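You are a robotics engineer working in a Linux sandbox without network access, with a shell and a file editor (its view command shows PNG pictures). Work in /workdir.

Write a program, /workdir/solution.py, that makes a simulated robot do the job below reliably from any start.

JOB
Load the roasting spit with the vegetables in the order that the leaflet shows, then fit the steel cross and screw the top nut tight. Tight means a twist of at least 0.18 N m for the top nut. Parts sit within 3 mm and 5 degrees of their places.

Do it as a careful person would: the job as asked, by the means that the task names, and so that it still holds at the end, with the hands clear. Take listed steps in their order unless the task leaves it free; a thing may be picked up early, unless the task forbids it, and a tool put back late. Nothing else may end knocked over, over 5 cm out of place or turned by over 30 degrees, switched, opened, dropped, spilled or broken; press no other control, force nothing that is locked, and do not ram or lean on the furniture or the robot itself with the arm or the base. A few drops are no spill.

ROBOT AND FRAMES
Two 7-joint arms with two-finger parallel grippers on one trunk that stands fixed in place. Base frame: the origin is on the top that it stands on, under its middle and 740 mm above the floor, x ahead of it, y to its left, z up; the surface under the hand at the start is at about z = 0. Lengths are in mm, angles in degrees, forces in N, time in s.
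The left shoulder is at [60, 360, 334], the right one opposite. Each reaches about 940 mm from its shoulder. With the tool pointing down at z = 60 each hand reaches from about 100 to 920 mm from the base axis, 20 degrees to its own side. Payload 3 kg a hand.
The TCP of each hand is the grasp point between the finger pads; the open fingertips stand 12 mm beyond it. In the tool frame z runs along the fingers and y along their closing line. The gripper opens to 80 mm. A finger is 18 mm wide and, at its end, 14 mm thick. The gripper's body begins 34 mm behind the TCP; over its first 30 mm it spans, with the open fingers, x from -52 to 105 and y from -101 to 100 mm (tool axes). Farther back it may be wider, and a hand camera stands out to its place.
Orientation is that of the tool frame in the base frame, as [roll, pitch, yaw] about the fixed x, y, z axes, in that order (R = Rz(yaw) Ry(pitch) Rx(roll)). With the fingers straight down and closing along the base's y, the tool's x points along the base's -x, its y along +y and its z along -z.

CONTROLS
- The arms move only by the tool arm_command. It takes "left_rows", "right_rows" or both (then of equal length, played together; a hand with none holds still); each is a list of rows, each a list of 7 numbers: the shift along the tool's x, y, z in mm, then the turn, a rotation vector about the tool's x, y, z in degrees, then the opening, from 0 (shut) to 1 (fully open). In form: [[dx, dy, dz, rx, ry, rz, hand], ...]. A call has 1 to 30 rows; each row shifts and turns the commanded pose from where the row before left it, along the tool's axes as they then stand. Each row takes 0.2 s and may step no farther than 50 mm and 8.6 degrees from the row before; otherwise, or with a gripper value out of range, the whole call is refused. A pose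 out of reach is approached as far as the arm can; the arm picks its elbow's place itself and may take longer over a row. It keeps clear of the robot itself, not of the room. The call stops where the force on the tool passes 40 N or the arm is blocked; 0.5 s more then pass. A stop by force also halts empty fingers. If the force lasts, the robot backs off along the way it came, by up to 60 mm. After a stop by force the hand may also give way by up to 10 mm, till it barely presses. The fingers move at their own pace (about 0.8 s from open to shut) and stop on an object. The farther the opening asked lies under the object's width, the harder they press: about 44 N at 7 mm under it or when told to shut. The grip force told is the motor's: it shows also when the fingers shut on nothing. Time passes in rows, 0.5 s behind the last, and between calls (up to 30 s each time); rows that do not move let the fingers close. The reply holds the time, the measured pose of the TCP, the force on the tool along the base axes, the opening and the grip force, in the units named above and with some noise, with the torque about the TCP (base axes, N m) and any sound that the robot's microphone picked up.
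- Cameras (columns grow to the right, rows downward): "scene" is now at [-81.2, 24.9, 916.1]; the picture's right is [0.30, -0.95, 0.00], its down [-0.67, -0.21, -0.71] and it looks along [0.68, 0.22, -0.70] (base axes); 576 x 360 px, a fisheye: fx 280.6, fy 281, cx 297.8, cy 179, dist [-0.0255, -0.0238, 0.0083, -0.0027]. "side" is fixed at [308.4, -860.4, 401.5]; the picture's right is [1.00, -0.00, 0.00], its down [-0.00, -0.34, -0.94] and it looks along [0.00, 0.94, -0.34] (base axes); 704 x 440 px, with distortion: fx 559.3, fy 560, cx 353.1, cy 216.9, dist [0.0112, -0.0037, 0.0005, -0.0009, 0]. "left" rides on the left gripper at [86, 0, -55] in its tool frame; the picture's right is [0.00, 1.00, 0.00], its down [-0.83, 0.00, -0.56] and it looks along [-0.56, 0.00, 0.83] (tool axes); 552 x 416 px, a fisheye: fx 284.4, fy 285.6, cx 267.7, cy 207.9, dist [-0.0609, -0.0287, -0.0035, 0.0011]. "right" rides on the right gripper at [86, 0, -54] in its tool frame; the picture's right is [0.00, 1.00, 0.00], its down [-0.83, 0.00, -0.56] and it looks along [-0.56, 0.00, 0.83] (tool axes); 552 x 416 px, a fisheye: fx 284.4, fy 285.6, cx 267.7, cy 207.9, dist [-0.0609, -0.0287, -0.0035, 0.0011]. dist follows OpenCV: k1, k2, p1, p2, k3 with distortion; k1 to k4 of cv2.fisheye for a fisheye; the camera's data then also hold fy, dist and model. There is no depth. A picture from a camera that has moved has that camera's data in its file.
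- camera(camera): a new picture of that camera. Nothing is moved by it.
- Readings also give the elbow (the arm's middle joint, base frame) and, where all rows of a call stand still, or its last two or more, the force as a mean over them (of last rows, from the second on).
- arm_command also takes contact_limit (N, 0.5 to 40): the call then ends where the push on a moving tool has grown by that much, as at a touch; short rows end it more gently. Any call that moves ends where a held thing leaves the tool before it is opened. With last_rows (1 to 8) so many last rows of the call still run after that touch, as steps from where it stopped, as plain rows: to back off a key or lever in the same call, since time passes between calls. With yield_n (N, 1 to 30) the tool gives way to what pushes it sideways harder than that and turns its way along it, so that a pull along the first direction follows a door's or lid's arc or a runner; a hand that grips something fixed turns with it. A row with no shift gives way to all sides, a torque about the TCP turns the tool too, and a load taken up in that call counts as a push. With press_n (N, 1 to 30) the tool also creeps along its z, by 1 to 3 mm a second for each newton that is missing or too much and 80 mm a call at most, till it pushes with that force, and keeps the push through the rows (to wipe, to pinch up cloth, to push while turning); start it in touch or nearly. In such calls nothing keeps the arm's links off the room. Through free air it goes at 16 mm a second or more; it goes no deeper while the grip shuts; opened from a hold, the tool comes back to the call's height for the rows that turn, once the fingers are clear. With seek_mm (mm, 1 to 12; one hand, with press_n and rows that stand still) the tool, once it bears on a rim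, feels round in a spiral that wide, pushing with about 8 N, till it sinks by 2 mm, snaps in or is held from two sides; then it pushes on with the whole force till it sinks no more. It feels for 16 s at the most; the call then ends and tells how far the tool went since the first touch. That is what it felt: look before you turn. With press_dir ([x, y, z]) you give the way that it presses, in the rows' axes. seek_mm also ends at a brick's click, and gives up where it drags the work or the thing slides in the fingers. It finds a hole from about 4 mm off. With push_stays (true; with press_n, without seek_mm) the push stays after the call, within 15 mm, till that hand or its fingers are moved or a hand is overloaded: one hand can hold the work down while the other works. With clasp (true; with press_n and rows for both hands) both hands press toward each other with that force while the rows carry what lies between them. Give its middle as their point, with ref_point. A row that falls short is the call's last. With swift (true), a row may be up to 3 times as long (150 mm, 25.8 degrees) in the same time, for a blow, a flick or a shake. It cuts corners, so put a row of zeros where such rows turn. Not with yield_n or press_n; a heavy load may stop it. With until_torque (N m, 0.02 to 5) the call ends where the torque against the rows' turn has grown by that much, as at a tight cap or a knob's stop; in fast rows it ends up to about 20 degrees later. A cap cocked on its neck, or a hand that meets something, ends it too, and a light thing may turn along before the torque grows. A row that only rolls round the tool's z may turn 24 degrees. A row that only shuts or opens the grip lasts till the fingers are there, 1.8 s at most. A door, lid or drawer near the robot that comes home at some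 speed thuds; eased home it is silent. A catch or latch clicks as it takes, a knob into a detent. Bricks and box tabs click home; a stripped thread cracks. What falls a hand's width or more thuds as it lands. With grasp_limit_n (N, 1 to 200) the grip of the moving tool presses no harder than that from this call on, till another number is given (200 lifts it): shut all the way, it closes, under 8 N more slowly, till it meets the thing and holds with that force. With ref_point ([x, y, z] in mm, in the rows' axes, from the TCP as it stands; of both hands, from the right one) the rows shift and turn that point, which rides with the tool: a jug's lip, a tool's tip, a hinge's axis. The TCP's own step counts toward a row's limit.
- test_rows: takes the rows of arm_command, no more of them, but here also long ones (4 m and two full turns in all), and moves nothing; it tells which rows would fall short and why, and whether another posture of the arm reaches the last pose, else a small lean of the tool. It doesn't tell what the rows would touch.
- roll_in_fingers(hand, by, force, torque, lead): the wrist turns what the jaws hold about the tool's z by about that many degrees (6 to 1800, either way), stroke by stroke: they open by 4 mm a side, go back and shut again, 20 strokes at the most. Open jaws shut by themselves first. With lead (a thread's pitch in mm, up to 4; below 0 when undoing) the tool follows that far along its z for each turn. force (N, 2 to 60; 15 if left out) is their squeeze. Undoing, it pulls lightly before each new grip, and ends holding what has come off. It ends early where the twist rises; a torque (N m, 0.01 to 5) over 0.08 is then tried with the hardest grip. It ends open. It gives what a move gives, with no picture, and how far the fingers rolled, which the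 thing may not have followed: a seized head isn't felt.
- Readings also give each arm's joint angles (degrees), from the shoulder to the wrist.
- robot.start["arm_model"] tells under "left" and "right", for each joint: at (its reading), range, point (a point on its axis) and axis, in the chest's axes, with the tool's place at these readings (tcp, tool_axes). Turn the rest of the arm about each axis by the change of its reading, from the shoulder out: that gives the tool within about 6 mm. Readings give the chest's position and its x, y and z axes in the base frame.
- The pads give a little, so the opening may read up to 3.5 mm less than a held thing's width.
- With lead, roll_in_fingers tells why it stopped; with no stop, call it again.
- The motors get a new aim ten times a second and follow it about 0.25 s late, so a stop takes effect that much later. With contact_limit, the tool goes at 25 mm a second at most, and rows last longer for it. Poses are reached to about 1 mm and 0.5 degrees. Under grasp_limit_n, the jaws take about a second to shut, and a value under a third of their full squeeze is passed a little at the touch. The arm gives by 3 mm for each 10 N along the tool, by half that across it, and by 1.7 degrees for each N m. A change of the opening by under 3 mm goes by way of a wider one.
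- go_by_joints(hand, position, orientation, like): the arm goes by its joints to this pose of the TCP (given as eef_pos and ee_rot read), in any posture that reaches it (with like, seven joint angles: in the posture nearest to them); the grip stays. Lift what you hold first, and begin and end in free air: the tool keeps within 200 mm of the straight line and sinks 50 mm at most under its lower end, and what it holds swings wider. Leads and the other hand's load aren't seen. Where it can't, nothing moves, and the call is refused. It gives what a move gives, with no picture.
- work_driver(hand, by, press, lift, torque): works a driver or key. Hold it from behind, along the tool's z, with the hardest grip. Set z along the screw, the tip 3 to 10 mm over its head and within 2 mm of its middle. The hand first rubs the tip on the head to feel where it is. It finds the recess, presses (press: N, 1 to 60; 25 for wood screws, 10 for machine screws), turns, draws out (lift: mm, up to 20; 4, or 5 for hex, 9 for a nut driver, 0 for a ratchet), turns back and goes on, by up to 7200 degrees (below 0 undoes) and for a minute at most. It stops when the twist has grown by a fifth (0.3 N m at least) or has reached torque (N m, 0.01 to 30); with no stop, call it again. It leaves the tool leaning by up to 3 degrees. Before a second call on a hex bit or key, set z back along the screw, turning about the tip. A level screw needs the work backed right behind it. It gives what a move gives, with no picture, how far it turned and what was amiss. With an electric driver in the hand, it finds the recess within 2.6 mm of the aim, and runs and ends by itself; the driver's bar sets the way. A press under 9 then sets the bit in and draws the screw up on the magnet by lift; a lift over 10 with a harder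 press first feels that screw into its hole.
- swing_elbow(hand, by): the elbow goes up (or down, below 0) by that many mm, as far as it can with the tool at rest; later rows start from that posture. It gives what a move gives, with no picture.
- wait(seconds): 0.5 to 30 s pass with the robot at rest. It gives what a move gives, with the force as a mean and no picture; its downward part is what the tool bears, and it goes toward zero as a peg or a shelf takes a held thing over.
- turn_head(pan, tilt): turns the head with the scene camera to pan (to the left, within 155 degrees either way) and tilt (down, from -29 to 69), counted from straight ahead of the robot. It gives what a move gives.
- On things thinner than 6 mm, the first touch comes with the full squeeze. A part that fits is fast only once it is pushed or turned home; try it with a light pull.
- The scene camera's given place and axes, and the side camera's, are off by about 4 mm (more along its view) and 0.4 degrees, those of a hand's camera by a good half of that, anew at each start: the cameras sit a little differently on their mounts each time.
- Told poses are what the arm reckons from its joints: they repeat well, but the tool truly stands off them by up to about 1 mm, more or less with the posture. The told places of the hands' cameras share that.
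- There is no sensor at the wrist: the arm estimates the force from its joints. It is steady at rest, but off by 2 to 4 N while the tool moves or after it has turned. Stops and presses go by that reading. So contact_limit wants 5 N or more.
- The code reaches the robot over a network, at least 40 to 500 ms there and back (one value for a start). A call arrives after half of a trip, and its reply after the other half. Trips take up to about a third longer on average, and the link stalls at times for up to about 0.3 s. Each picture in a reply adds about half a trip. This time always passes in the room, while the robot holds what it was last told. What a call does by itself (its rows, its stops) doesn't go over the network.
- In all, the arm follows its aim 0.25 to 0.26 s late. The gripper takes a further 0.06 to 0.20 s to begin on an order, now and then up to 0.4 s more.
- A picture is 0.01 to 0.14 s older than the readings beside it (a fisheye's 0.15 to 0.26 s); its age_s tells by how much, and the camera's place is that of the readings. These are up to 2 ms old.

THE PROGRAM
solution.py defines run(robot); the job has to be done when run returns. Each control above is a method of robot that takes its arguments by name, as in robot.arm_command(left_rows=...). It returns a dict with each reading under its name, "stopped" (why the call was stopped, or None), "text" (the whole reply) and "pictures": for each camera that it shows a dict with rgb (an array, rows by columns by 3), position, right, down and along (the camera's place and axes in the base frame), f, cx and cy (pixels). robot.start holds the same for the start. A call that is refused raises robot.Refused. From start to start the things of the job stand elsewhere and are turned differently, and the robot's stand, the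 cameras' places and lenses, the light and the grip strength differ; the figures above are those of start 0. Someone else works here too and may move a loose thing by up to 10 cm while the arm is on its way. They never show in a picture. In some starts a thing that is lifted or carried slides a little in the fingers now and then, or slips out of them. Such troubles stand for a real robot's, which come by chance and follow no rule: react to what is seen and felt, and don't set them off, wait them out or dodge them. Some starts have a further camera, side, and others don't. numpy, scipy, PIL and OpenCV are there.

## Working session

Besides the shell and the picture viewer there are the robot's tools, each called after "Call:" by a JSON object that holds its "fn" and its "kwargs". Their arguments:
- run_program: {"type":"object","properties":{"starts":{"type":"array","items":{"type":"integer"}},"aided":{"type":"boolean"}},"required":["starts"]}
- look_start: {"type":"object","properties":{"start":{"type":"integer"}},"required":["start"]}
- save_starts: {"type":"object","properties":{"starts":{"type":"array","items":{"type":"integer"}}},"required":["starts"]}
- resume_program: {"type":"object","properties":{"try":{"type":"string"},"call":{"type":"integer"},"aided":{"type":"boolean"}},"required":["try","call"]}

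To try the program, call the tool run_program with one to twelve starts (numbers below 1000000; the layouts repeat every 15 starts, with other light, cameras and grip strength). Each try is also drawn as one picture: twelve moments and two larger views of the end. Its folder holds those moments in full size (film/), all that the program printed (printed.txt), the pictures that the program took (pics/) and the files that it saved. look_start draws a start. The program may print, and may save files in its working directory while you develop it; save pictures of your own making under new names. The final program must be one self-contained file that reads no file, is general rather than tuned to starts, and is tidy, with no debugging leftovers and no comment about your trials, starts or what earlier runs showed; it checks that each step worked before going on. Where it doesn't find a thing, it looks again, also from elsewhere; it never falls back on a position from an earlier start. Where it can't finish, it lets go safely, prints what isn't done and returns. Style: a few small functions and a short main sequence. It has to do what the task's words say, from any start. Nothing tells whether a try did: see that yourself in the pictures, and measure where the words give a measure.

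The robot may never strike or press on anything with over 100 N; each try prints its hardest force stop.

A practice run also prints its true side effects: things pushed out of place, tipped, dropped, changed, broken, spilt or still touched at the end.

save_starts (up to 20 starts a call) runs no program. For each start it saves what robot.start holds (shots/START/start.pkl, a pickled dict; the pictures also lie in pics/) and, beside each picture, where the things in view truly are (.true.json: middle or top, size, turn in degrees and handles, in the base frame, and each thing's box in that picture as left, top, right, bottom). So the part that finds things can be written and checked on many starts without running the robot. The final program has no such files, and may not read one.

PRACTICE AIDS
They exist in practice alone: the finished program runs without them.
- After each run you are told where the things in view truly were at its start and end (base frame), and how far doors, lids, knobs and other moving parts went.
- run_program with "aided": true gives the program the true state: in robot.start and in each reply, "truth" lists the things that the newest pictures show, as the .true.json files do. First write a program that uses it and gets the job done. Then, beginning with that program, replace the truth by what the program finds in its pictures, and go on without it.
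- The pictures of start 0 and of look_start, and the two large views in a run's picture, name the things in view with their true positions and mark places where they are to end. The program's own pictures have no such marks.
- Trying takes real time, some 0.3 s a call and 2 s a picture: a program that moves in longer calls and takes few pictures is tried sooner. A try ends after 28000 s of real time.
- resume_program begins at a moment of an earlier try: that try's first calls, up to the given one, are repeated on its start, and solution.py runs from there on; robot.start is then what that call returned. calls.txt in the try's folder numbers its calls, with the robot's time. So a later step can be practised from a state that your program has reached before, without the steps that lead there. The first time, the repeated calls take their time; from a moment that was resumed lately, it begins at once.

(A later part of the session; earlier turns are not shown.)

```bash
cd /workdir && wc -l src/*.py && cat src/a_vision.py src/b_hand.py
```

```text
  332 src/a_vision.py
  294 src/b_hand.py
  203 src/c_table.py
  268 src/d_job.py
 1097 total
"""Load the roasting spit as its leaflet shows, fit the steel cross and tighten the top nut.

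A pose is [x, y, z, yaw, tilt, roll] in mm and degrees: of a thing's middle, or of a hand's TCP.
A hand with all angles at 0 points down, its camera looking along +x; a tilt below 0 brings the camera on top.
"""
import contextlib
import copy
import itertools
from dataclasses import dataclass, replace

import cv2
import numpy as np
from scipy.optimize import linear_sum_assignment
from scipy.spatial import KDTree
from scipy.spatial.transform import Rotation

X, Y, Z, YAW, TILT, ROLL = range(6)
SAFE = 225  # a TCP at this height clears everything on the table
PLAY = 18   # the fingers open this much wider than a thing


# ---------------------------------------------------------------- geometry and shapes

def pose(*values):
    return np.r_[values + (0.0,) * 6][:6]


def axes(p):
    return Rotation.from_euler('ZYX', p[..., 3:6] * [1, -1, 1], degrees=True).as_matrix()


def placed(points, p):
    """Points of a thing at one pose, or at each of several."""
    return np.asarray(points, float) @ np.swapaxes(axes(p), -1, -2) + p[..., None, :3]


def pose_of(position, matrix):
    yaw, tilt, roll = np.arctan2(matrix[[1, 2, 2], [0, 0, 1]], [matrix[0, 0], np.hypot(*matrix[:2, 0]), matrix[2, 2]])
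    return np.r_[position, np.degrees([yaw, tilt, roll])]


def joined(frame, p):
    """A pose given in a frame, as seen from outside that frame."""
    return pose_of(placed([p[:3]], frame)[0], axes(frame) @ axes(p))


def inverse(p):
    return pose_of(-p[:3] @ axes(p), axes(p).T)


def raised(p, by):
    return p + pose(0, 0, by)


def apart(p, q):
    """Level distance."""
    return np.linalg.norm(p[..., :2] - q[..., :2], axis=-1)


def tipped(p):
    return axes(p)[2, 2] < 0.95


def polar(radius, angle):
    return radius * np.array([np.cos(np.radians(angle)), np.sin(np.radians(angle))])


def round_body(*profile, at=(0, 0)):
    """Points of a body of revolution whose profile is given as (radius, z) pairs."""
    return np.array([[*(at + polar(r, a)), z] for r, z in profile for a in range(0, 360, 6)])


def rod(radius, bottom, top, *ends, at=(0, 0)):
    return round_body(*[(radius, z) for z in np.linspace(bottom, top, 8)], *ends, at=at)


def block(length, width, height):
    """Points on the two level faces of a block."""
    steps = np.linspace(-0.5, 0.5, 31)
    return np.array([[x * length, y * width, z * height] for z in (-0.5, 0.5) for x in steps for y in steps])


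@dataclass(eq=False)
class Shape:
    name: str
    width: float        # where the fingers take it
    height: float
    colour: tuple       # lowest and highest hue, saturation and brightness
    pieces: list        # convex clouds of points whose outlines show as edges
    least: float        # the share of the outline that must show
    period: float = 0   # the turn after which it looks the same again; 0 if round
    pinch: float = 0    # how far above its middle the fingers take it

    @property
    def radius(self):
        return apart(np.concatenate(self.pieces), pose()).max()


def vegetable(name, width, flat, height, colour):
    profile = [(np.sqrt(width ** 2 - (width ** 2 - flat ** 2) * t * t) / 2, t * height / 2) for t in np.linspace(-1, 1, 13)]
    return Shape(name, width, height, colour, [round_body(*profile), round_body(profile[-1]), round_body((4.8, height / 2))], 0.45)


DARK = (-90, 0, 0), (270, 1, 0.45)
BLACK = (-90, 0, 0), (270, 0.4, 0.45)
ANY = (-90, 0, 0), (270, 1, 9)
SOCKETS = [polar(58, a) for a in (45, 135, 225, 315)]   # far left, near left, near right, far right
PAN_FLOOR, SOCKET_TOP, SKEWER_TOP, POST_TOP = 12, 38.2, 162, 176
POST = rod(4, 40, POST_TOP - 3, (2.5, POST_TOP))
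PAN = Shape('pan', 198, 0, ANY, [round_body((98.7, 27))] + [round_body((11.1, SOCKET_TOP), at=s) for s in SOCKETS], 0.25, 90)
LEAFLET = Shape('leaflet', 428, 0, ANY, [block(302, 428, 0)], 0.4)
EASEL = replace(LEAFLET, pieces=[block(334, 460, 20)])      # the leaflet with a margin round it
BOARD = Shape('board', 222, 8, ((85, 0.25, 0.05), (145, 1, 9)), [block(296, 222, 8)], 0.35, 180)
RACK = Shape('rack', 60, 34, ((20, 0.45, 0.1), (40, 1, 9)), [block(219.5, 59.7, 34)], 0.5, 180)
SLEEVE = Shape('sleeve', 18, 135, DARK, [rod(9, -67.5, 67.5)], 0.55, pinch=55.5)
SKEWER = Shape('skewer', 6, 150, ANY, [rod(3, -71, 71, (1, -75), (1, 75))], 0.25, pinch=55)
POTATO = vegetable('potato', 40, 25.2, 38, ((30, 0.3, 0.1), (65, 1, 9)))
CARROT = vegetable('carrot', 31.6, 31.4, 28, ((5, 0.45, 0.1), (36, 1, 9)))
ONION = vegetable('onion', 40, 23.4, 34, ((-60, 0.18, 0.05), (3, 1, 9)))
CROSS = Shape('cross', 28, 19, ANY, [round_body((14, 9.5)), round_body((4.4, 9.5))]
              + [round_body((r, -2.5), at=s) for s in SOCKETS for r in (11, 3.6)]
              + [placed(block(96, 12, 0), pose(0, 0, -3.5, a)) for a in (45, 135)], 0.42, 90, pinch=4.5)
NUT = Shape('nut', 33, 22, BLACK, [round_body((10, -11), (16.5, -5), (16.5, 11))], 0.55, pinch=4)
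NUT_HOLE = replace(NUT, pieces=[round_body((4, -11)), round_body((10, -5))])
RODS, VEGETABLES = (SLEEVE, SKEWER), (POTATO, CARROT, ONION)


def fallen_rod(shape, p):
    return shape in RODS and tipped(p)


# ---------------------------------------------------------------- seeing

class Picture:
    """A white-balanced fisheye picture with the strength and direction of its edges."""

    def __init__(self, data):
        self.position = np.array(data['position'], float)
        self.axes = Rotation.from_matrix(np.transpose([data['right'], data['down'], data['along']])).as_matrix()
        self.focal, self.centre = np.array([data['f'], data['fy']]), np.array([data['cx'], data['cy']])
        self.lens = [*data['dist'][::-1], 1]
        rgb = cv2.GaussianBlur(np.float32(data['rgb']), (0, 0), 0.8)
        grey = rgb.min(axis=2)
        self.rgb = rgb = rgb / np.median(rgb[grey >= np.percentile(grey, 85)], axis=0)
        self.hsv = cv2.cvtColor(rgb + 0.03, cv2.COLOR_RGB2HSV)
        self.hsv[..., 0] = (self.hsv[..., 0] + 90) % 360 - 90
        down, right = np.gradient(rgb, axis=(0, 1))
        edges = ((right + 1j * down) ** 2).sum(axis=2)
        self.edges, self.noise = np.dstack([edges.real, edges.imag]), 10 * np.median(abs(edges))
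        grain = sum(e / (abs(e) + self.noise) for e in (edges, cv2.GaussianBlur(self.edges, (0, 0), 1) @ [1, 1j])) / 2
        self.grain = np.pad(grain[1:-1, 1:-1], 1)

    def moved(self, position, camera_axes):
        other = copy.copy(self)
        other.position, other.axes = position, camera_axes
        return other

    def corrected(self, error):
        """The same picture with its camera shifted and turned along its own axes."""
        return self.moved(self.position + self.axes @ error[:3], self.axes @ axes(error)) if error.any() else self

    def project(self, points):
        """Pixels of points, as complex numbers: column + 1j * row."""
        x, y, z = np.moveaxis(np.float32((points - self.position) @ self.axes), -1, 0)
        off_axis = np.hypot(x, y) + 1e-6
        angle = np.minimum(np.arctan2(off_axis, z), 1.3)
        scale = angle * np.polyval(self.lens, angle ** 2) / off_axis
        return x * scale * self.focal[0] + self.centre[0] + 1j * (y * scale * self.focal[1] + self.centre[1])

    def shows(self, points):
        """Whether the points lie in the part of a hand camera's picture that the fingers leave clear."""
        pixels = self.project(points)
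        off_centre = (pixels - complex(*self.centre)) / self.focal[0]
        return np.all((pixels.imag > 0) & (off_centre.imag < 0.26) & (abs(off_centre) < 0.85))

    def facing(self, shape, p):
        """The pieces of a shape that show, and how much they tell: a vegetable shows one cut face at most."""
        if shape not in VEGETABLES:
            return shape.pieces, 1
        eye = (self.position - p[:3]) @ axes(p)
        if abs(eye[Z]) - shape.height / 2 < 0.25 * np.linalg.norm(eye):
            return shape.pieces[:1], 0.8
        return [piece * np.sign(eye[Z]) for piece in shape.pieces], 1

    def outline(self, shape, p):
        """Points along the outlines of a shape and a step further along each, in the shape's own axes."""
        points, further = [], []
        for piece in self.facing(shape, p)[0]:
            pixels = self.project(placed(piece, p))
            hull = cv2.convexHull(np.float32(np.c_[pixels.real, pixels.imag]), returnPoints=False).ravel()
            hull = np.r_[hull, hull[0]]
            run = np.r_[0, np.cumsum(abs(np.diff(pixels[hull])))]
            stations = np.linspace(0, run[-1], int(4 * run[-1] ** 0.5) + 1, endpoint=False)
            for out, step in (points, 0), (further, 0.3):
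                out.append(np.transpose([np.interp(stations + step, run, c) for c in piece[hull].T]))
        return np.array([np.concatenate(points), np.concatenate(further)])

    def trace(self, outline, p):
        """Pixels and normals of an outline."""
        pixels, further = (self.project(placed(points, p)) for points in outline)
        return pixels, 1j * np.exp(1j * np.angle(further - pixels))

    def follows(self, outline, poses, probes):
        """How well the edges follow an outline at each pose: 1 fully, 0 by chance."""
        pixels, normals = self.trace(outline[:, ::outline.shape[1] // probes + 1], poses)
        return (lookup(self.grain, pixels) * normals.conj() ** 2).real.sum(axis=1) / max(pixels.shape[1], 1)

    def match(self, shape, poses, probes=120):
        """How well the shape shows at each pose."""
        cells = np.rint((poses - np.median(poses, axis=0)) / [150, 150, 150, 30, 30, 30]) @ 40.0 ** np.arange(6)
        scores = np.zeros(len(poses))
        for cell in cells == np.unique(cells)[:, None]:
            usual = poses[cell].mean(axis=0)
            scores[cell] = self.follows(self.outline(shape, usual), poses[cell], probes) * self.facing(shape, usual)[1]
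        return scores

    def without(self, clouds, screens):
        """The same picture without the outlines of some clouds of points, and blank where the screens show."""
        shape = replace(PAN, pieces=clouds)
        pixels, normals = self.trace(self.outline(shape, pose()), pose())
        rows, columns = np.indices(self.grain.shape)
        distance, nearest = KDTree(np.c_[pixels.real, pixels.imag]).query(np.dstack([columns, rows]))
        keep = np.uint8((distance > 5) | (abs(np.angle(self.grain / normals[nearest] ** 2)) > 0.8))
        for screen in map(self.project, screens):
            cv2.fillConvexPoly(keep, cv2.convexHull(np.int32(np.c_[screen.real, screen.imag])), 0)
        other = copy.copy(self)
        other.grain = self.grain * keep
        return other

    def nearest_edges(self, pixels, normals, span):
        """The strongest edge within span pixels along each normal, and its weight."""
        steps = np.arange(-span, span + 0.05, 0.1)
        probes = pixels[:, None] + normals[:, None] * steps
        edges = cv2.remap(self.edges, np.float32(probes.real), np.float32(probes.imag), cv2.INTER_CUBIC)
        strength = np.maximum((edges @ [1, 1j] * normals[:, None].conj() ** 2).real, 0)
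        best, peak = steps[strength.argmax(axis=1)], strength.max(axis=1)
        return pixels + normals * best, peak / (peak + self.noise) * (abs(best) < span - 0.05)

    def coloured(self, shape, points):
        """The share of the shape's colour round each point."""
        return lookup(cv2.blur(cv2.inRange(self.hsv, *shape.colour) / 255, (7, 7)), self.project(points))

    def filled(self, shape, p):
        """Whether the shape's colour fills most of its outline."""
        inner = np.multiply.outer([0.4, 0.6, 0.8], self.outline(shape, p)[0])
        return self.coloured(shape, placed(inner, p)).mean() > 0.5


def lookup(image, pixels):
    rows, columns = image.shape[:2]
    return image[np.clip(np.rint(pixels.imag), 0, rows - 1).astype(int), np.clip(np.rint(pixels.real), 0, columns - 1).astype(int)]


def around(p, *ranges):
    """A grid of poses round p; each range is (coordinate, reach, step)."""
    offsets = [np.zeros(1)] * 6
    for coordinate, reach, step in ranges:
        offsets[coordinate] = step * np.arange(-(reach // step), reach // step + 1)
    return p + np.stack(np.meshgrid(*offsets, indexing='ij'), axis=-1).reshape(-1, 6)


def alongside(p, *ranges):
    """Like around, but the shifts turn with the yaw of each pose."""
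    poses = around(pose(0, 0, *p[2:]), *ranges)
    spots = complex(*p[:2]) + poses[:, :2] @ [1, 1j] * np.exp(1j * np.radians(poses[:, YAW]))
    return np.c_[spots.real, spots.imag, poses[:, 2:]]


def refine(pictures, shape, p, free, spans=(4, 2.5, 1.5)):
    """Fit the free coordinates of a pose to the edges; gives the pose and the share of the outline that fits.

    Six more coordinates behind the pose stand for an error in the camera's mount."""
    select = np.eye(len(p))[list(free)]
    for span in spans:
        seen = []
        for picture in pictures:
            outline = picture.outline(shape, p)
            pixels, normals = picture.corrected(p[6:]).trace(outline, p)
            seen.append((picture, outline[0], normals, *picture.nearest_edges(pixels, normals, span)))
        weights = np.concatenate([s[-1] for s in seen])
        distances = np.concatenate([np.linalg.norm(placed(s[1], p) - s[0].position, axis=1) for s in seen])

        def misfit(change):
            trial = p + change @ select
            return np.concatenate([((picture.corrected(trial[6:]).project(placed(points, trial)) - edges) / normals).real
                                   for picture, points, normals, edges, _ in seen])

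        change = robust_fit(misfit, weights, len(select))
        quality = np.mean(weights * (abs(misfit(change)) < np.maximum(1, 200 / distances)))
        p = p + change @ select
    return p, quality * np.mean([picture.facing(shape, p)[1] for picture in pictures])


def robust_fit(misfit, weights, size):
    """The small change that brings most of the misfits to zero."""
    start, change = misfit(np.zeros(size)), np.zeros(size)
    slopes = np.transpose([(misfit(step) - start) / 0.1 for step in 0.1 * np.eye(size)])
    for scale in np.geomspace(3, 0.4, 12):
        trust = weights / (1 + ((start + slopes @ change) / scale) ** 2)
        change = -np.linalg.solve(slopes.T * trust @ slopes + 0.1 * np.eye(size), slopes.T * trust @ start)
    return change


def fits(pictures, shape, poses, free, most=1):
    """Refine those of the poses at which the shape shows best; gives pairs of pose and quality."""
    def match(some, probes=120):
        return np.mean([picture.match(shape, some, probes) for picture in pictures], axis=0)

    if len(poses) > 30000:
        poses = poses[np.argsort(match(poses, 16))[-10000:]]
    scores, found = match(poses) if len(poses) else [0], []
    while np.max(scores) > 0.15 and len(found) < most + 3:
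        best = poses[scores.argmax()]
< truncated lines 320-333 >
...          and any(picture.filled(shape, p) for picture in pictures)]
    found = []
    for p in np.reshape(sorted(ranked), (-1, 7))[:, 1:]:
        if all(apart(p, other) > 25 for other in found):
            found.append(p)
    return found[:most]


# ---------------------------------------------------------------- moving

class Setback(Exception):
    """A step did not work and is to be tried again."""


class Stuck(Exception):
    """The job cannot go on."""


class Hand:
    """One arm. It keeps count of its commanded pose, since rows are steps from that pose."""

    DOWN = np.diag([-1.0, 1, -1])
    CAMERA = np.array([-85.7, 0, 55])
    FINGER = np.array([[(-9, 0, -12), (9, 14, 34)], [(-11, 0, 10), (11, 28, 34)]])      # boxes round one half of the hand
    BODY = np.array([[(-20, 0, 34), (20, 101, 100)], [(-31, 0, 43), (31, 101, 100)],
                     [(-115, 0, 50), (52, 20, 95)], [(-50, 0, 100), (50, 50, 295)]])
    WRIST_RADIUS = 85

    def __init__(self, robot, side, table):
        self.robot, self.side, self.table, self.reply = robot, side, table, robot.start
        self.mirror = 1 if side == 'right' else -1
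        self.shoulder = np.add(robot.start['chest position'], robot.start['arm_model'][side]['point'][0])
        table.trunk.append(rod(85, 0, 400, at=self.shoulder[:2]))
        self.pose = self.measured()
        self.opening = self.reading('gripper_width')
        self.camera_error = pose()
        self.pan = None     # the pan's pose as this arm reckons it
        self.load = None    # the thing in the fingers
        self.held = None    # its pose in the hand's frame
        self.grasp = None   # the pose at which the hand took it
        self.blocked = []   # poses that the arm stopped short of

    def reading(self, name):
        return self.reply[f'{self.side}_{name}']

    def measured(self):
        tool = Rotation.from_euler('xyz', self.reading('ee_rot'), degrees=True).as_matrix()
        return self.unwound(pose_of(self.reading('eef_pos'), tool @ self.DOWN))

    def bearing(self, p):
        return np.angle(complex(*(p[:2] - self.shoulder[:2])), deg=True)

    def twist(self, p):
        """How far the wrist is turned from the middle of its range."""
        return p[YAW] - self.bearing(p) - 40 * self.mirror

    def unwound(self, p):
        """The same pose with the least twist."""
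        return p - pose(0, 0, 0, 360 * round(self.twist(p) / 360))

    def wrist(self, p):
        up, outward = axes(p)[:, 2], np.r_[polar(1, self.bearing(p)), 0]
        across = outward - up * (up @ outward)
        return p[:3] + 207 * up - 88 * across / np.linalg.norm(across)

    def within_walls(self, p):
        corners = [(x, y, z) for box in [*self.FINGER + [0, 40, 0], *self.BODY] for x in box[:, X] for y in (-box[1, Y], box[1, Y]) for z in box[:, Z]]
        return self.table.encloses(np.r_[placed(corners, p), self.wrist(p) + self.WRIST_RADIUS * np.r_[np.eye(3), -np.eye(3)]]).all()

    def reaches(self, p):
        """Whether the arm can come down on this pose with its elbow up, and clear of the walls."""
        wrist = self.wrist(p) - self.shoulder
        if np.hypot(*wrist[:2]) < 222 or np.linalg.norm(wrist) > 700 or wrist[Z] < 105 - self.shoulder[Z] or abs(self.twist(p)) > 128:
            return False
        lifted = complex(np.hypot(*wrist[:2]), wrist[Z] + self.lifted(p)[Z] - p[Z])
        elbow = 327 * np.cos(np.angle(lifted) + np.arccos(min((abs(lifted) ** 2 + 327 ** 2 - 393 ** 2) / (654 * abs(lifted)), 1)))
        return self.shoulder[Y] + elbow * wrist[Y] / lifted.real < max(450, p[Y]) and self.within_walls(p)

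    def room(self, p, points, opening):
        """The distance of each point from the hand and wrist at this pose."""
        boxes = np.r_[self.FINGER + [0, opening / 2, 0], self.BODY]
        local = axes(p).T @ (points - p[:3]).T
        local[Y] = abs(local[Y])
        room = np.linalg.norm(points - self.wrist(p), axis=1) - self.WRIST_RADIUS
        near = (abs(local[X] + 30) < 125) & (local[Y] < 140) & (local[Z] > -50)
        gaps = local[:, near] - np.clip(local[:, near], boxes[:, 0, :, None], boxes[:, 1, :, None])
        room[near] = np.minimum(room[near], (gaps ** 2).sum(axis=1).min(axis=0) ** 0.5)
        return room

    def path(self, way, step, turn):
        """Poses from the present one through those of the way, on arcs round the shoulder."""
        path = [self.pose]
        for goal in way:
            start = path[-1]
            here, there = (complex(*(p[:2] - self.shoulder[:2])) for p in (start, goal))
            length = np.hypot(abs(np.log(there / here)) * max(abs(here), abs(there)), goal[Z] - start[Z])
            count = int(max(length / step, np.linalg.norm((goal - start)[3:]) / turn)) + 1
            for share in np.arange(1, count + 1) / count:
                spot = complex(*self.shoulder[:2]) + here * (there / here) ** share
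                path.append(np.r_[spot.real, spot.imag, (start + (goal - start) * share)[2:]])
        return path

    def rows(self, path):
        tools = axes(np.array(path)) @ self.DOWN
        rows = [[*(before.T @ shift[:3]), *Rotation.from_matrix(before.T @ after).as_rotvec(degrees=True), min(self.opening / 80, 1)]
                for shift, before, after in zip(np.diff(path, axis=0), tools, tools[1:])]
        return {f'{self.side}_rows': np.array(rows).tolist()}

    def can_go(self, *way):
        if any(np.linalg.norm(p - q) < 30 for q in self.blocked for p in self.path(way, 30, 15)[2:]):
            return False
        return 'fall short' not in self.robot.test_rows(**self.rows(self.path(way, 150, 45)))['text']

    def first_in_reach(self, poses):
        return next((p for p in itertools.islice(poses, 8) if self.can_go(*self.route(p))), None)

    def take_reply(self, reply):
        """Bring the counted pose toward the measured one; tells whether the call ran to its end."""
        self.reply = reply
        arrived = not reply['stopped'] and 'out of reach' not in reply['text']
        error = self.measured() - self.pose
        self.pose = self.pose + error * np.where(arrived & (abs(error) < [2, 2, 2, 1, 1, 1]), 0.2, 1)
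        if self.load:
            self.load.pose = joined(self.pose, self.held)
            if not self.feels(self.load.shape):
                self.load = None
                raise Setback('it slipped out of the fingers')
        return arrived

    def try_move(self, *way, step=45, **options):
        way += way[-1:]
        while way:
            path = self.path(way, step, 7.5)
            path, way = path[:31], path[31:]
            reply = self.robot.arm_command(**self.rows(path), **options)
            self.pose = path[-1]
            if not self.take_reply(reply):
                return False
        return True

    def move(self, *way, **options):
        if not self.try_move(*way, **options):
            self.blocked.append(way[-1])
            raise (Setback if len(self.blocked) < 6 else Stuck)(f'the {self.side} arm stopped short')

    def feel_way(self, goal, slack):
        """Go gently toward the goal till something is in the way; tells whether the hand got within slack of it."""
        while True:
            start = self.pose
            if self.try_move(goal, step=4, contact_limit=9) or np.linalg.norm((goal - self.pose)[:3]) < slack:
                return True
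            if np.linalg.norm((start - self.pose)[:3]) < 3:
                return False

    def press(self, force, **options):
        self.try_move(self.pose, press_n=force, press_dir=(-axes(self.pose)[2] @ self.DOWN).tolist(), **options)

    def lifted(self, p):
        """The same pose, high enough for the hand and its load to clear everything on the table."""
        hang = np.linalg.norm(self.held[:3]) + self.load.shape.height / 2 - 30 if self.load else 0
        return raised(p, max(SAFE + max(hang, 2 * abs(p[TILT]) - 60, 0) - p[Z], 0))

    def route(self, goal):
        """Up, across and down; where that is too tight, the hand turns over the middle of the table."""
        way = [self.lifted(self.pose), self.lifted(goal)]
        across = self.path(way, 50, 15)[len(self.path(way[:1], 50, 15)):-1]
        if self.table.pan is not None and not self.table.has_room(self, *across):
            way[1:1] = [pose(430, self.table.pan[Y] - 100 * self.mirror, *p[2:]) for p in way]
        return way + [goal]

    def travel(self, goal):
        for stage in self.path(self.route(goal), 300, 360):
            if abs(stage - self.pose).max() > 1:
                self.move(stage, step=45 if stage[Z] > SAFE - 5 else 28)
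                self.right_elbow()

    def right_elbow(self):
        """Undo the sideways drift of the elbow that rows bring about."""
        angles = self.reading('joint angles')
        if abs(angles[2]) > 12 and self.pose[Z] > self.lifted(self.pose)[Z] - 5 and abs(self.pose[TILT]) < 45:
            like = [(angles[0] + angles[2] + 180) % 360 - 180, angles[1] * np.cos(np.radians(angles[2])), 0, *angles[3:]]
            with contextlib.suppress(self.robot.Refused):
                self.take_reply(self.robot.go_by_joints(
                    hand=self.side, position=self.reading('eef_pos'), orientation=self.reading('ee_rot'), like=like))

    def back_off(self):
        if not self.load and not self.opening:
            self.grip(self.reading('gripper_width') + PLAY)
        self.travel(self.lifted(self.pose))

    def park(self):
        self.travel(pose(self.shoulder[X] + 450, self.shoulder[Y], 730, 0, 20))

    def grip(self, opening):
        self.opening = opening
        self.take_reply(self.robot.arm_command(**self.rows([self.pose] * 2)))

    def feels(self, shape):
        return 0.85 * shape.width - 2 < self.reading('gripper_width') < shape.width + 3

    def take(self, thing, grasp):
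        self.move(hover(grasp), hover(grasp, 40))
        if not self.feel_way(grasp, 7):
            raise Setback('something is in the way of the fingers')
        self.grip(0)
        if not self.feels(thing.shape):
            raise Setback('the fingers missed it')
        self.load, self.held, self.grasp = thing, squared(joined(inverse(self.measured()), thing.pose), thing.shape), grasp
        thing.lost = True
        note('load', self.held)
        if thing.shape in RODS and not tipped(thing.pose):    # plumb, it comes off the rack without binding
            foot = joined(thing.pose, pose(0, 0, -thing.shape.height / 2))
            self.move(self.unwound(joined(pose(*foot[:4]), joined(inverse(foot), grasp))))

    def let_go(self):
        self.load = None
        if not self.opening:
            self.grip(self.reading('gripper_width') + PLAY)
        self.move(hover(self.pose), step=25)

    def set_down(self, goal):
        self.travel(raised(goal, 60))
        if not self.feel_way(goal, 18):
            raise Setback('something is in the way where it was to be set down')
        self.load.lost = False
        self.let_go()

    def lower(self, goal, seek):
        """Lower the load to the goal, feeling for the hole where it bears on a rim."""
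        for _ in range(3):
            if self.feel_way(goal, 18 if self.load.shape in RODS + VEGETABLES else 3):
                return
            self.press(8, seek_mm=seek)
            goal = pose(*self.pose[:2], min(goal[Z], self.pose[Z]), *goal[3:])
        raise Setback('it does not go home')

    def tighten(self):
        self.press(6)
        self.load, self.opening = None, NUT.width + PLAY
        for _ in range(5):
            self.take_reply(self.robot.roll_in_fingers(hand=self.side, by=1080, force=20, torque=0.3, lead=1.25))
            if 'rose to the torque' in self.reply['text']:
                return
        raise Stuck('the nut does not get tight')

    def load_has_slid(self, picture):
        """Whether the load shows clearly better elsewhere in the fingers than where it was; takes note of that."""
        to_hand, slides = inverse(self.measured()), around(pose(), (X, 8, 1), (Z, 14, 1), (TILT, 25, 1))
        if self.load.shape.period:
            slides = np.r_[slides, around(pose(), (X, 3, 1), (Z, 5, 1), (TILT, 4, 1), (YAW, 10, 1))]
        picture = picture.moved(placed([picture.position], to_hand)[0], axes(to_hand) @ picture.axes)
        poses = np.c_[placed([self.held[:3]], slides)[:, 0], (self.held + slides)[:, 3:]]
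        scores = picture.match(self.load.shape, poses)
        slid = scores.max() > scores[(abs(slides) < pose(3, 1, 3, 2, 5, 1)).all(axis=1)].max() + 0.1
        note('held', self.load.shape.name, self.held, slides[scores.argmax()], scores.max(), slid)
        if slid:
            self.held = poses[scores.argmax()]
        return slid

    def look(self):
        picture = Picture(self.robot.camera(camera=self.side)['pictures'][self.side])
        return picture.moved(placed([self.CAMERA], self.measured())[0], picture.axes).corrected(self.camera_error)

    def view(self, spot, yaw, tilt, aside=0, above=0):
        """The pose from which the camera has a spot of the table in the clear part of its picture."""
        p = raised(self.lifted(pose(0, 0, 0, yaw, tilt)), above)
        camera = placed([self.CAMERA], p)[0]
        p[:2] = spot[:2] - camera[:2] - polar(camera[Z] * np.tan(np.radians(tilt + 21)), yaw) + polar(aside, yaw + 90)
        return self.unwound(p)


def hover(p, by=60):
    return p + pose(*axes(p)[:, 2] * by)


def holds(shape):
    """The poses that a thing can have in the hand's frame when it is taken."""
    hands = [pose(0, 0, shape.pinch, 0, tilt) for tilt in (-80, -64, -54, -46, -40, -32, -24, -12, 0, 20, 30, 40, 60, 80)]
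    hands += [pose(0, 0, along, 0, tilt) for along in (28, 0) for tilt in (-80, -64, 60, 80) if shape in RODS]
    hands += [pose(0, 0, 0, 0, 0, 90)] if shape in VEGETABLES else []
    return [inverse(hover(p, 5)) for p in hands]


def approaches(thing, held):
    """The poses of a hand that holds a thing in this way, each with a measure of how far askew it is."""
    if abs(held[ROLL]) > 45 and tipped(thing.pose):     # a vegetable held crosswise is only shifted, so any approach will do
        yaw = np.angle(complex(*axes(thing.pose)[:2, 2]), deg=True)
        return [(hover(pose(*thing.pose[:3], yaw + turn, tilt), 5), abs((turn + 45) % 90 - 45) / 30 + abs(tilt) / 200)
                for turn in range(0, 360, 10) for tilt in (-50, -40, -25, 0, 25)]
    return [(joined(joined(thing.pose, pose(0, 0, 0, spin, 0, flip)), inverse(held)), 0)
            for spin in range(0, 360, thing.shape.period or 15) for flip in (0, 180)]


def squared(p, shape):
    """The pose of a thing in the hand once the fingers have centred it."""
    up = axes(p)[:, 2]
    if abs(up[Y]) > 0.25 and shape in VEGETABLES:
        return pose(p[X], 0, p[Z], 0, 0, 90)
    tilted = pose(p[X], 0, p[Z], 0, np.degrees(np.arctan(-up[X] / up[Z])))
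    return joined(tilted, pose(0, 0, 0, (joined(inverse(tilted), p)[YAW] + 45) % 90 - 45 if shape.period else 0))
```

```bash
cd /workdir && cat src/c_table.py
```

```text
# ---------------------------------------------------------------- what is on the table

STOCK = {BOARD: 1, RACK: 1, SLEEVE: 1, SKEWER: 4, POTATO: 4, CARROT: 4, ONION: 4, CROSS: 1, NUT: 1}
NOWHERE = pose(-9999)
RACK_SLOTS = {SLEEVE: ([82], 34), SKEWER: ([-85, -45, -5, 35], 6)}     # places along the rack, height of the foot


@dataclass(eq=False)
class Thing:
    shape: Shape
    pose: np.ndarray
    lost: bool = False      # not seen at that pose any more
    pictures: list = None   # the last close pictures of it

    def points(self):
        return placed(np.concatenate(self.shape.pieces)[1::4], self.pose)

    def pinpoint(self, pictures):
        """Fix the pose with close pictures from two or more sides."""
        shape, p, free = self.shape, self.pose, (X, Y, Z, YAW, ROLL)
        if shape in RODS and tipped(p):
            guesses = [(alongside(pose(*p[:2], 27, p[YAW], 0, 90), (X, 24, 2), (Z, 24, 3), (YAW, 12, 2), (ROLL, 21, 3)), free)]
            for _ in range(3):
                guesses = [(alongside(line, (X, 3, 1), (Y, 16, 4), (Z, 6, 2), (YAW, 2, 1), (ROLL, 6, 1.5)), free)
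                           for guess in guesses for line, _ in fits(pictures, shape, *guess)[:1]]
        elif shape in RODS:
            guesses = [(around(pose(*p[:4]), (X, 9, 1), (Y, 9, 1), (TILT, 3.6, 0.9), (ROLL, 3.6, 0.9)), (X, Y, TILT, ROLL))]
        elif shape in VEGETABLES:
            guesses = [(around(pose(*p[:4]), (X, 6, 1), (Y, 6, 1), (Z, 10, 2)), (X, Y, Z))]
            for ball, _ in fits(pictures, shape, around(pose(*p[:4], 0, 90), (X, 8, 2), (Y, 8, 2), (Z, 9, 3), (YAW, 90, 30)), free):
                guesses.append((around(pose(*ball[:4], 0, 55), (X, 2, 1.5), (Y, 2, 1.5), (Z, 2, 2), (YAW, 180, 6), (ROLL, 35, 5)), free))
        elif shape is NUT:
            guesses = [(around(pose(*p[:4]), (X, 6, 1), (Y, 6, 1), (Z, 10, 2)), (X, Y, Z)),
                       (around(pose(*p[:4], 0, 90), (X, 6, 1.5), (Y, 6, 1.5), (Z, 6, 2), (YAW, 180, 8)), (X, Y, Z, YAW))]
        else:
            guesses = [(around(p, (X, 6, 1), (Y, 6, 1), (Z, 10, 2)), range(6))]
        found = find(pictures, shape, *guesses)
        self.pose, self.lost = (found[0], False) if found else (p, True)
        if shape is NUT and not tipped(self.pose):
            upturned = pose(*raised(self.pose, 6)[:4], 0, 180)
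            note('hole', [picture.match(NUT_HOLE, around(upturned, (X, 1, 0.5), (Y, 1, 0.5))).max() for picture in pictures])
            if np.mean([picture.match(NUT_HOLE, around(upturned, (X, 1, 0.5), (Y, 1, 0.5))).max() for picture in pictures]) > 0.3:
                self.pose = upturned


def mouth(shape):
    """The height at which the foot of a part meets the spit."""
    return SOCKET_TOP if shape is SKEWER else SKEWER_TOP if shape in VEGETABLES else POST_TOP


class Table:
    """The pan, the parts fitted to it (in the pan's frame) and the loose things, as last seen."""

    def __init__(self):
        self.pan, self.walls, self.fitted = None, None, []
        self.loose = [Thing(shape, NOWHERE, lost=True) for shape, count in STOCK.items() for _ in range(count)]
        self.trunk = [rod(45, 0, 400)]
        self.tried = []     # hand poses already used for the present part

    def all(self, *shapes, lost=(False, True)):
        return [thing for thing in self.loose if thing.shape in shapes and thing.lost in lost]

    def known(self, *shapes):
        return self.all(*shapes, lost=[False])

    def missing(self, shape):
        return self.all(shape, lost=[True])

    def spit(self):
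        """The shape of the pan with what shows of its load from above."""
        tops = {tuple(socket): [ring] for socket, ring in zip(SOCKETS, PAN.pieces[1:])}
        for part in self.fitted:
            if part.shape in VEGETABLES:
                tops[tuple(part.pose[:2])] = [placed(piece, part.pose) for piece in part.shape.pieces[:2]]
        return replace(PAN, pieces=sum(tops.values(), PAN.pieces[:1] + [POST] * (not self.fitted)))

    def level(self, points):
        """The height of the surface under each point."""
        level = np.where(apart(points, self.pan) < PAN.width / 2, PAN_FLOOR, 0.0)
        for thing in self.all(BOARD, RACK):
            inside = abs(placed(points[:, :3], inverse(thing.pose))) < thing.shape.pieces[0].max(axis=0)
            level[inside[:, X] & inside[:, Y]] = thing.shape.height
        return level

    def standing(self, shape, centre, reach):
        """The poses round the centre in which a thing may stand, and the coordinates that one picture tells."""
        step = reach / (45 if shape in (BOARD, RACK) else 75)
        poses = around(pose(*centre[:2]), (X, reach, step), (Y, reach, step), (YAW, shape.period / 2, 4))
        poses[:, Z] = self.level(poses) + shape.height / 2 if shape not in (BOARD, RACK) else shape.height / 2
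        return poses, range(6) if shape is CROSS else (X, Y, YAW)

    def racked(self, shape, centre, reach):
        slots, foot = RACK_SLOTS[shape]
        feet = [joined(rack.pose, pose(x, 0, foot - RACK.height / 2)) for rack in self.all(RACK) for x in np.outer(slots, (1, -1)).flat]
        poses = np.reshape([around(p, (Y, 2, 1), (X, 2, 1), (TILT, 2, 1), (ROLL, 2, 1)) for p in feet if apart(p, centre) < reach + 100], (-1, 6))
        return np.c_[placed([[0, 0, shape.height / 2]], poses)[:, 0], poses[:, 3:]] if len(poses) else poses, (TILT, ROLL)

    def lying(self, shape, centre, reach):
        across, along, turn = (2, 12, 2.5) if shape in RODS else (3, 3, 15)
        poses = alongside(pose(*centre[:2], 0, 0, 0, 90), (X, reach, across), (Y, reach, along), (YAW, 180 if shape is NUT else 90, turn))
        poses = poses[apart(poses, centre) < reach]
        poses[:, Z] = self.level(poses) + shape.width / 2
        return poses, (X, Y, YAW)

    def find_pan(self, picture):
        """Find the pan and the leaflet behind it in a picture of the whole table."""
        for self.pan in find([picture], replace(PAN, least=0.6), (around(pose(300, 100), (X, 210, 5), (Y, 500, 5), (YAW, 45, 5)), (X, Y, YAW))):
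            self.walls = 736, self.pan[Y] + 555, self.pan[Y] - 700
            behind = around(pose(610, self.pan[Y] + 40, 127, 0, 55), (X, 60, 5), (Y, 150, 5), (YAW, 8, 2), (TILT, 8, 2))
            self.loose += [Thing(EASEL, p) for p in find([picture], LEAFLET, (behind, (X, Y, YAW, TILT)))]
        return self.pan is not None

    def update(self, picture, centre, reach, first=False):
        """Find anew the things round the centre, and those that are missing."""
        astray = [thing.shape for thing in self.loose if thing.lost and not first or tipped(thing.pose)]
        for thing in self.loose:
            thing.lost |= apart(thing.pose, centre) + thing.shape.radius < reach and picture.shows(thing.points())
        for shape in filter(self.missing, STOCK):
            missing, rests = self.missing(shape), [self.racked] * (shape in RODS) + [self.standing] * (shape is not SKEWER)
            rests += [self.lying] * (shape in astray and shape in RODS + VEGETABLES + (NUT,))
            guesses = [self.likely(picture, shape, *rest(shape, centre, reach)) for rest in rests]
            found = find([self.unexplained(picture) if shape in astray and shape in RODS else picture], shape, *guesses, most=len(missing))
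            for p, thing in zip(*linear_sum_assignment(np.reshape([apart(p, t.pose) ** 0.5 for p in found for t in missing], (-1, len(missing))))):
                missing[thing].pose, missing[thing].lost = found[p], False

    def unexplained(self, picture, but=None):
        """The picture without the edges of what is known, which could pass for those of a fallen rod."""
        clouds = [placed(piece, self.pan) for piece in PAN.pieces + [POST, round_body((94, PAN_FLOOR)), round_body((98, 0))]]
        clouds += [placed(part.points(), self.pan) for part in self.fitted]
        for thing in self.known(*STOCK):
            pieces = np.split(thing.shape.pieces[0], 2) if thing.shape in (BOARD, RACK) else thing.shape.pieces
            clouds += [placed(piece, thing.pose) for piece in pieces if thing is not but]
        return picture.without(clouds, self.trunk + [thing.points() for thing in self.all(EASEL)])

    def likely(self, picture, shape, poses, free):
        """Leave out the poses that are taken, off the work place or without the shape's colour, and rods seen end-on."""
        taken = [thing.pose for thing in self.known(shape, SLEEVE, CROSS)] + [joined(self.pan, pose(*at)) for at in SOCKETS + [(0, 0)]]
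        end_on = (apart(poses, picture.position) < 45) & (poses[:, ROLL] < 45) & (shape in RODS)
        poses = poses[(picture.coloured(shape, poses[:, :3]) > 0.3) & self.encloses(poses) & (poses[:, X] > 100) & ~end_on]
        return poses[np.min([apart(poses, p) for p in taken], axis=0) > 25], free

    def obstacles(self, but=None):
        """Clouds of points to keep clear of."""
        spit = PAN.pieces + [POST] + [part.points() for part in self.fitted]
        pegs = [placed(rod(4, 17, 49, at=(x, 0))[::10], rack.pose) for rack in self.all(RACK) for x in (-82, 82)]
        return [placed(points, self.pan) for points in spit] + [t.points() for t in self.loose if t is not but and t.pose[Z] < 150] + pegs + self.trunk

    def encloses(self, points):
        """Whether each point is in the work place: it has walls behind and on the left, and other things on the right."""
        back, left, right = self.walls
        return (points[:, X] < back) & (points[:, Y] < left) & ((points[:, Y] > right) | (points[:, Z] > 300))

    def tries(self, p):
        return sum(np.linalg.norm(p - q) < 40 for q in self.tried)

    def has_room(self, hand, *poses):
        points = np.concatenate(self.obstacles())
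        return all(hand.within_walls(p) and hand.room(p, points, opening).min() > 15 for p in poses for opening in (0, 80))

    def hand_poses(self, hand, thing, held, slack=0):
        """The poses at which a hand has room to hold a thing in this way, the best first."""
        clouds, options = self.obstacles(but=thing), []
        points, starts = np.concatenate(clouds), np.cumsum([0] + [len(cloud) for cloud in clouds[:-1]])
        for p, skew in approaches(thing, held):
            p = hand.unwound(p)
            if abs(p[ROLL]) < 17 + slack and abs(p[TILT] + 11) < (62 if p[Z] > 100 else 40) + slack and hand.reaches(p) and hand.within_walls(hover(p)):
                floor = self.level(p[None])[0]
                p[Z] = max(p[Z], floor + abs(axes(p)[2]) @ [9, thing.shape.width / 2 + 14, 12] - 3)     # the fingertips may just touch down
                room = np.minimum(*(hand.room(q, points, thing.shape.width + PLAY) for q in (p, hover(p))))
                room[points[:, Z] < floor + 1] = np.inf
                crowding = np.exp(-np.minimum.reduceat(room, starts) / 8).sum() + self.tries(p)
                if room.min() > 3:
                    options.append((crowding + abs(hand.twist(p) + 20 * hand.mirror) / 400 + abs(p[ROLL]) / 15 + skew, p))
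        return [p for _, p in sorted(options, key=lambda option: option[0])]

    def adjusted(self, hand, thing, held, grasp):
        """A planned grasp, brought up to date with what was last seen."""
        grasps = [p for p in self.hand_poses(hand, thing, held, slack=5) if np.linalg.norm(p - grasp) < 30]
        if thing.lost or not grasps:
            raise Setback('things are not where they were seen before')
        return min(grasps, key=lambda p: np.linalg.norm(p - grasp))

    def seatings(self, hand, part, held):
        """The poses at which a hand can let go of a part on the spit, with the spike short of its palm."""
        seat = joined(self.pan, part.pose)
        short = max(mouth(part.shape) - 29 - joined(seat, inverse(held))[Z], 8 if part.shape is NUT else 0.5)
        if part.shape is NUT and abs(held[TILT]) > 6:
            return []
        return self.hand_poses(hand, Thing(part.shape, raised(seat, short)), held)

    def free_spots(self, hand, thing):
        """Poses like that of the thing on level spots that have room for it, the nearest to the pan first."""
        spots = around(pose(*self.pan[:2], 0, *thing.pose[3:]), (X, 200, 28), (Y, 450, 28))
        spots = spots[(spots[:, X] > 180) & (apart(spots, hand.shoulder) > 240) & (apart(spots, hand.shoulder) < 720)]
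        points, body = np.concatenate(self.obstacles()), thing.points() - thing.pose[:3]
        others = KDTree(points[(points[:, Z] > BOARD.height) | (self.level(points) != BOARD.height), :2])
        for spot in spots[np.argsort(apart(spots, self.pan))]:
            levels = self.level(body + spot[:3])
            untried = all(apart(spot, p) > 40 for p in self.tried)
            if untried and np.ptp(levels) == 0 and levels[0] <= BOARD.height and others.query(body[:, :2] + spot[:2])[0].min() > 15:
                yield raised(spot, levels[0] + max(-body[:, Z].min(), axes(spot)[2, 2] * thing.shape.height / 2))
```

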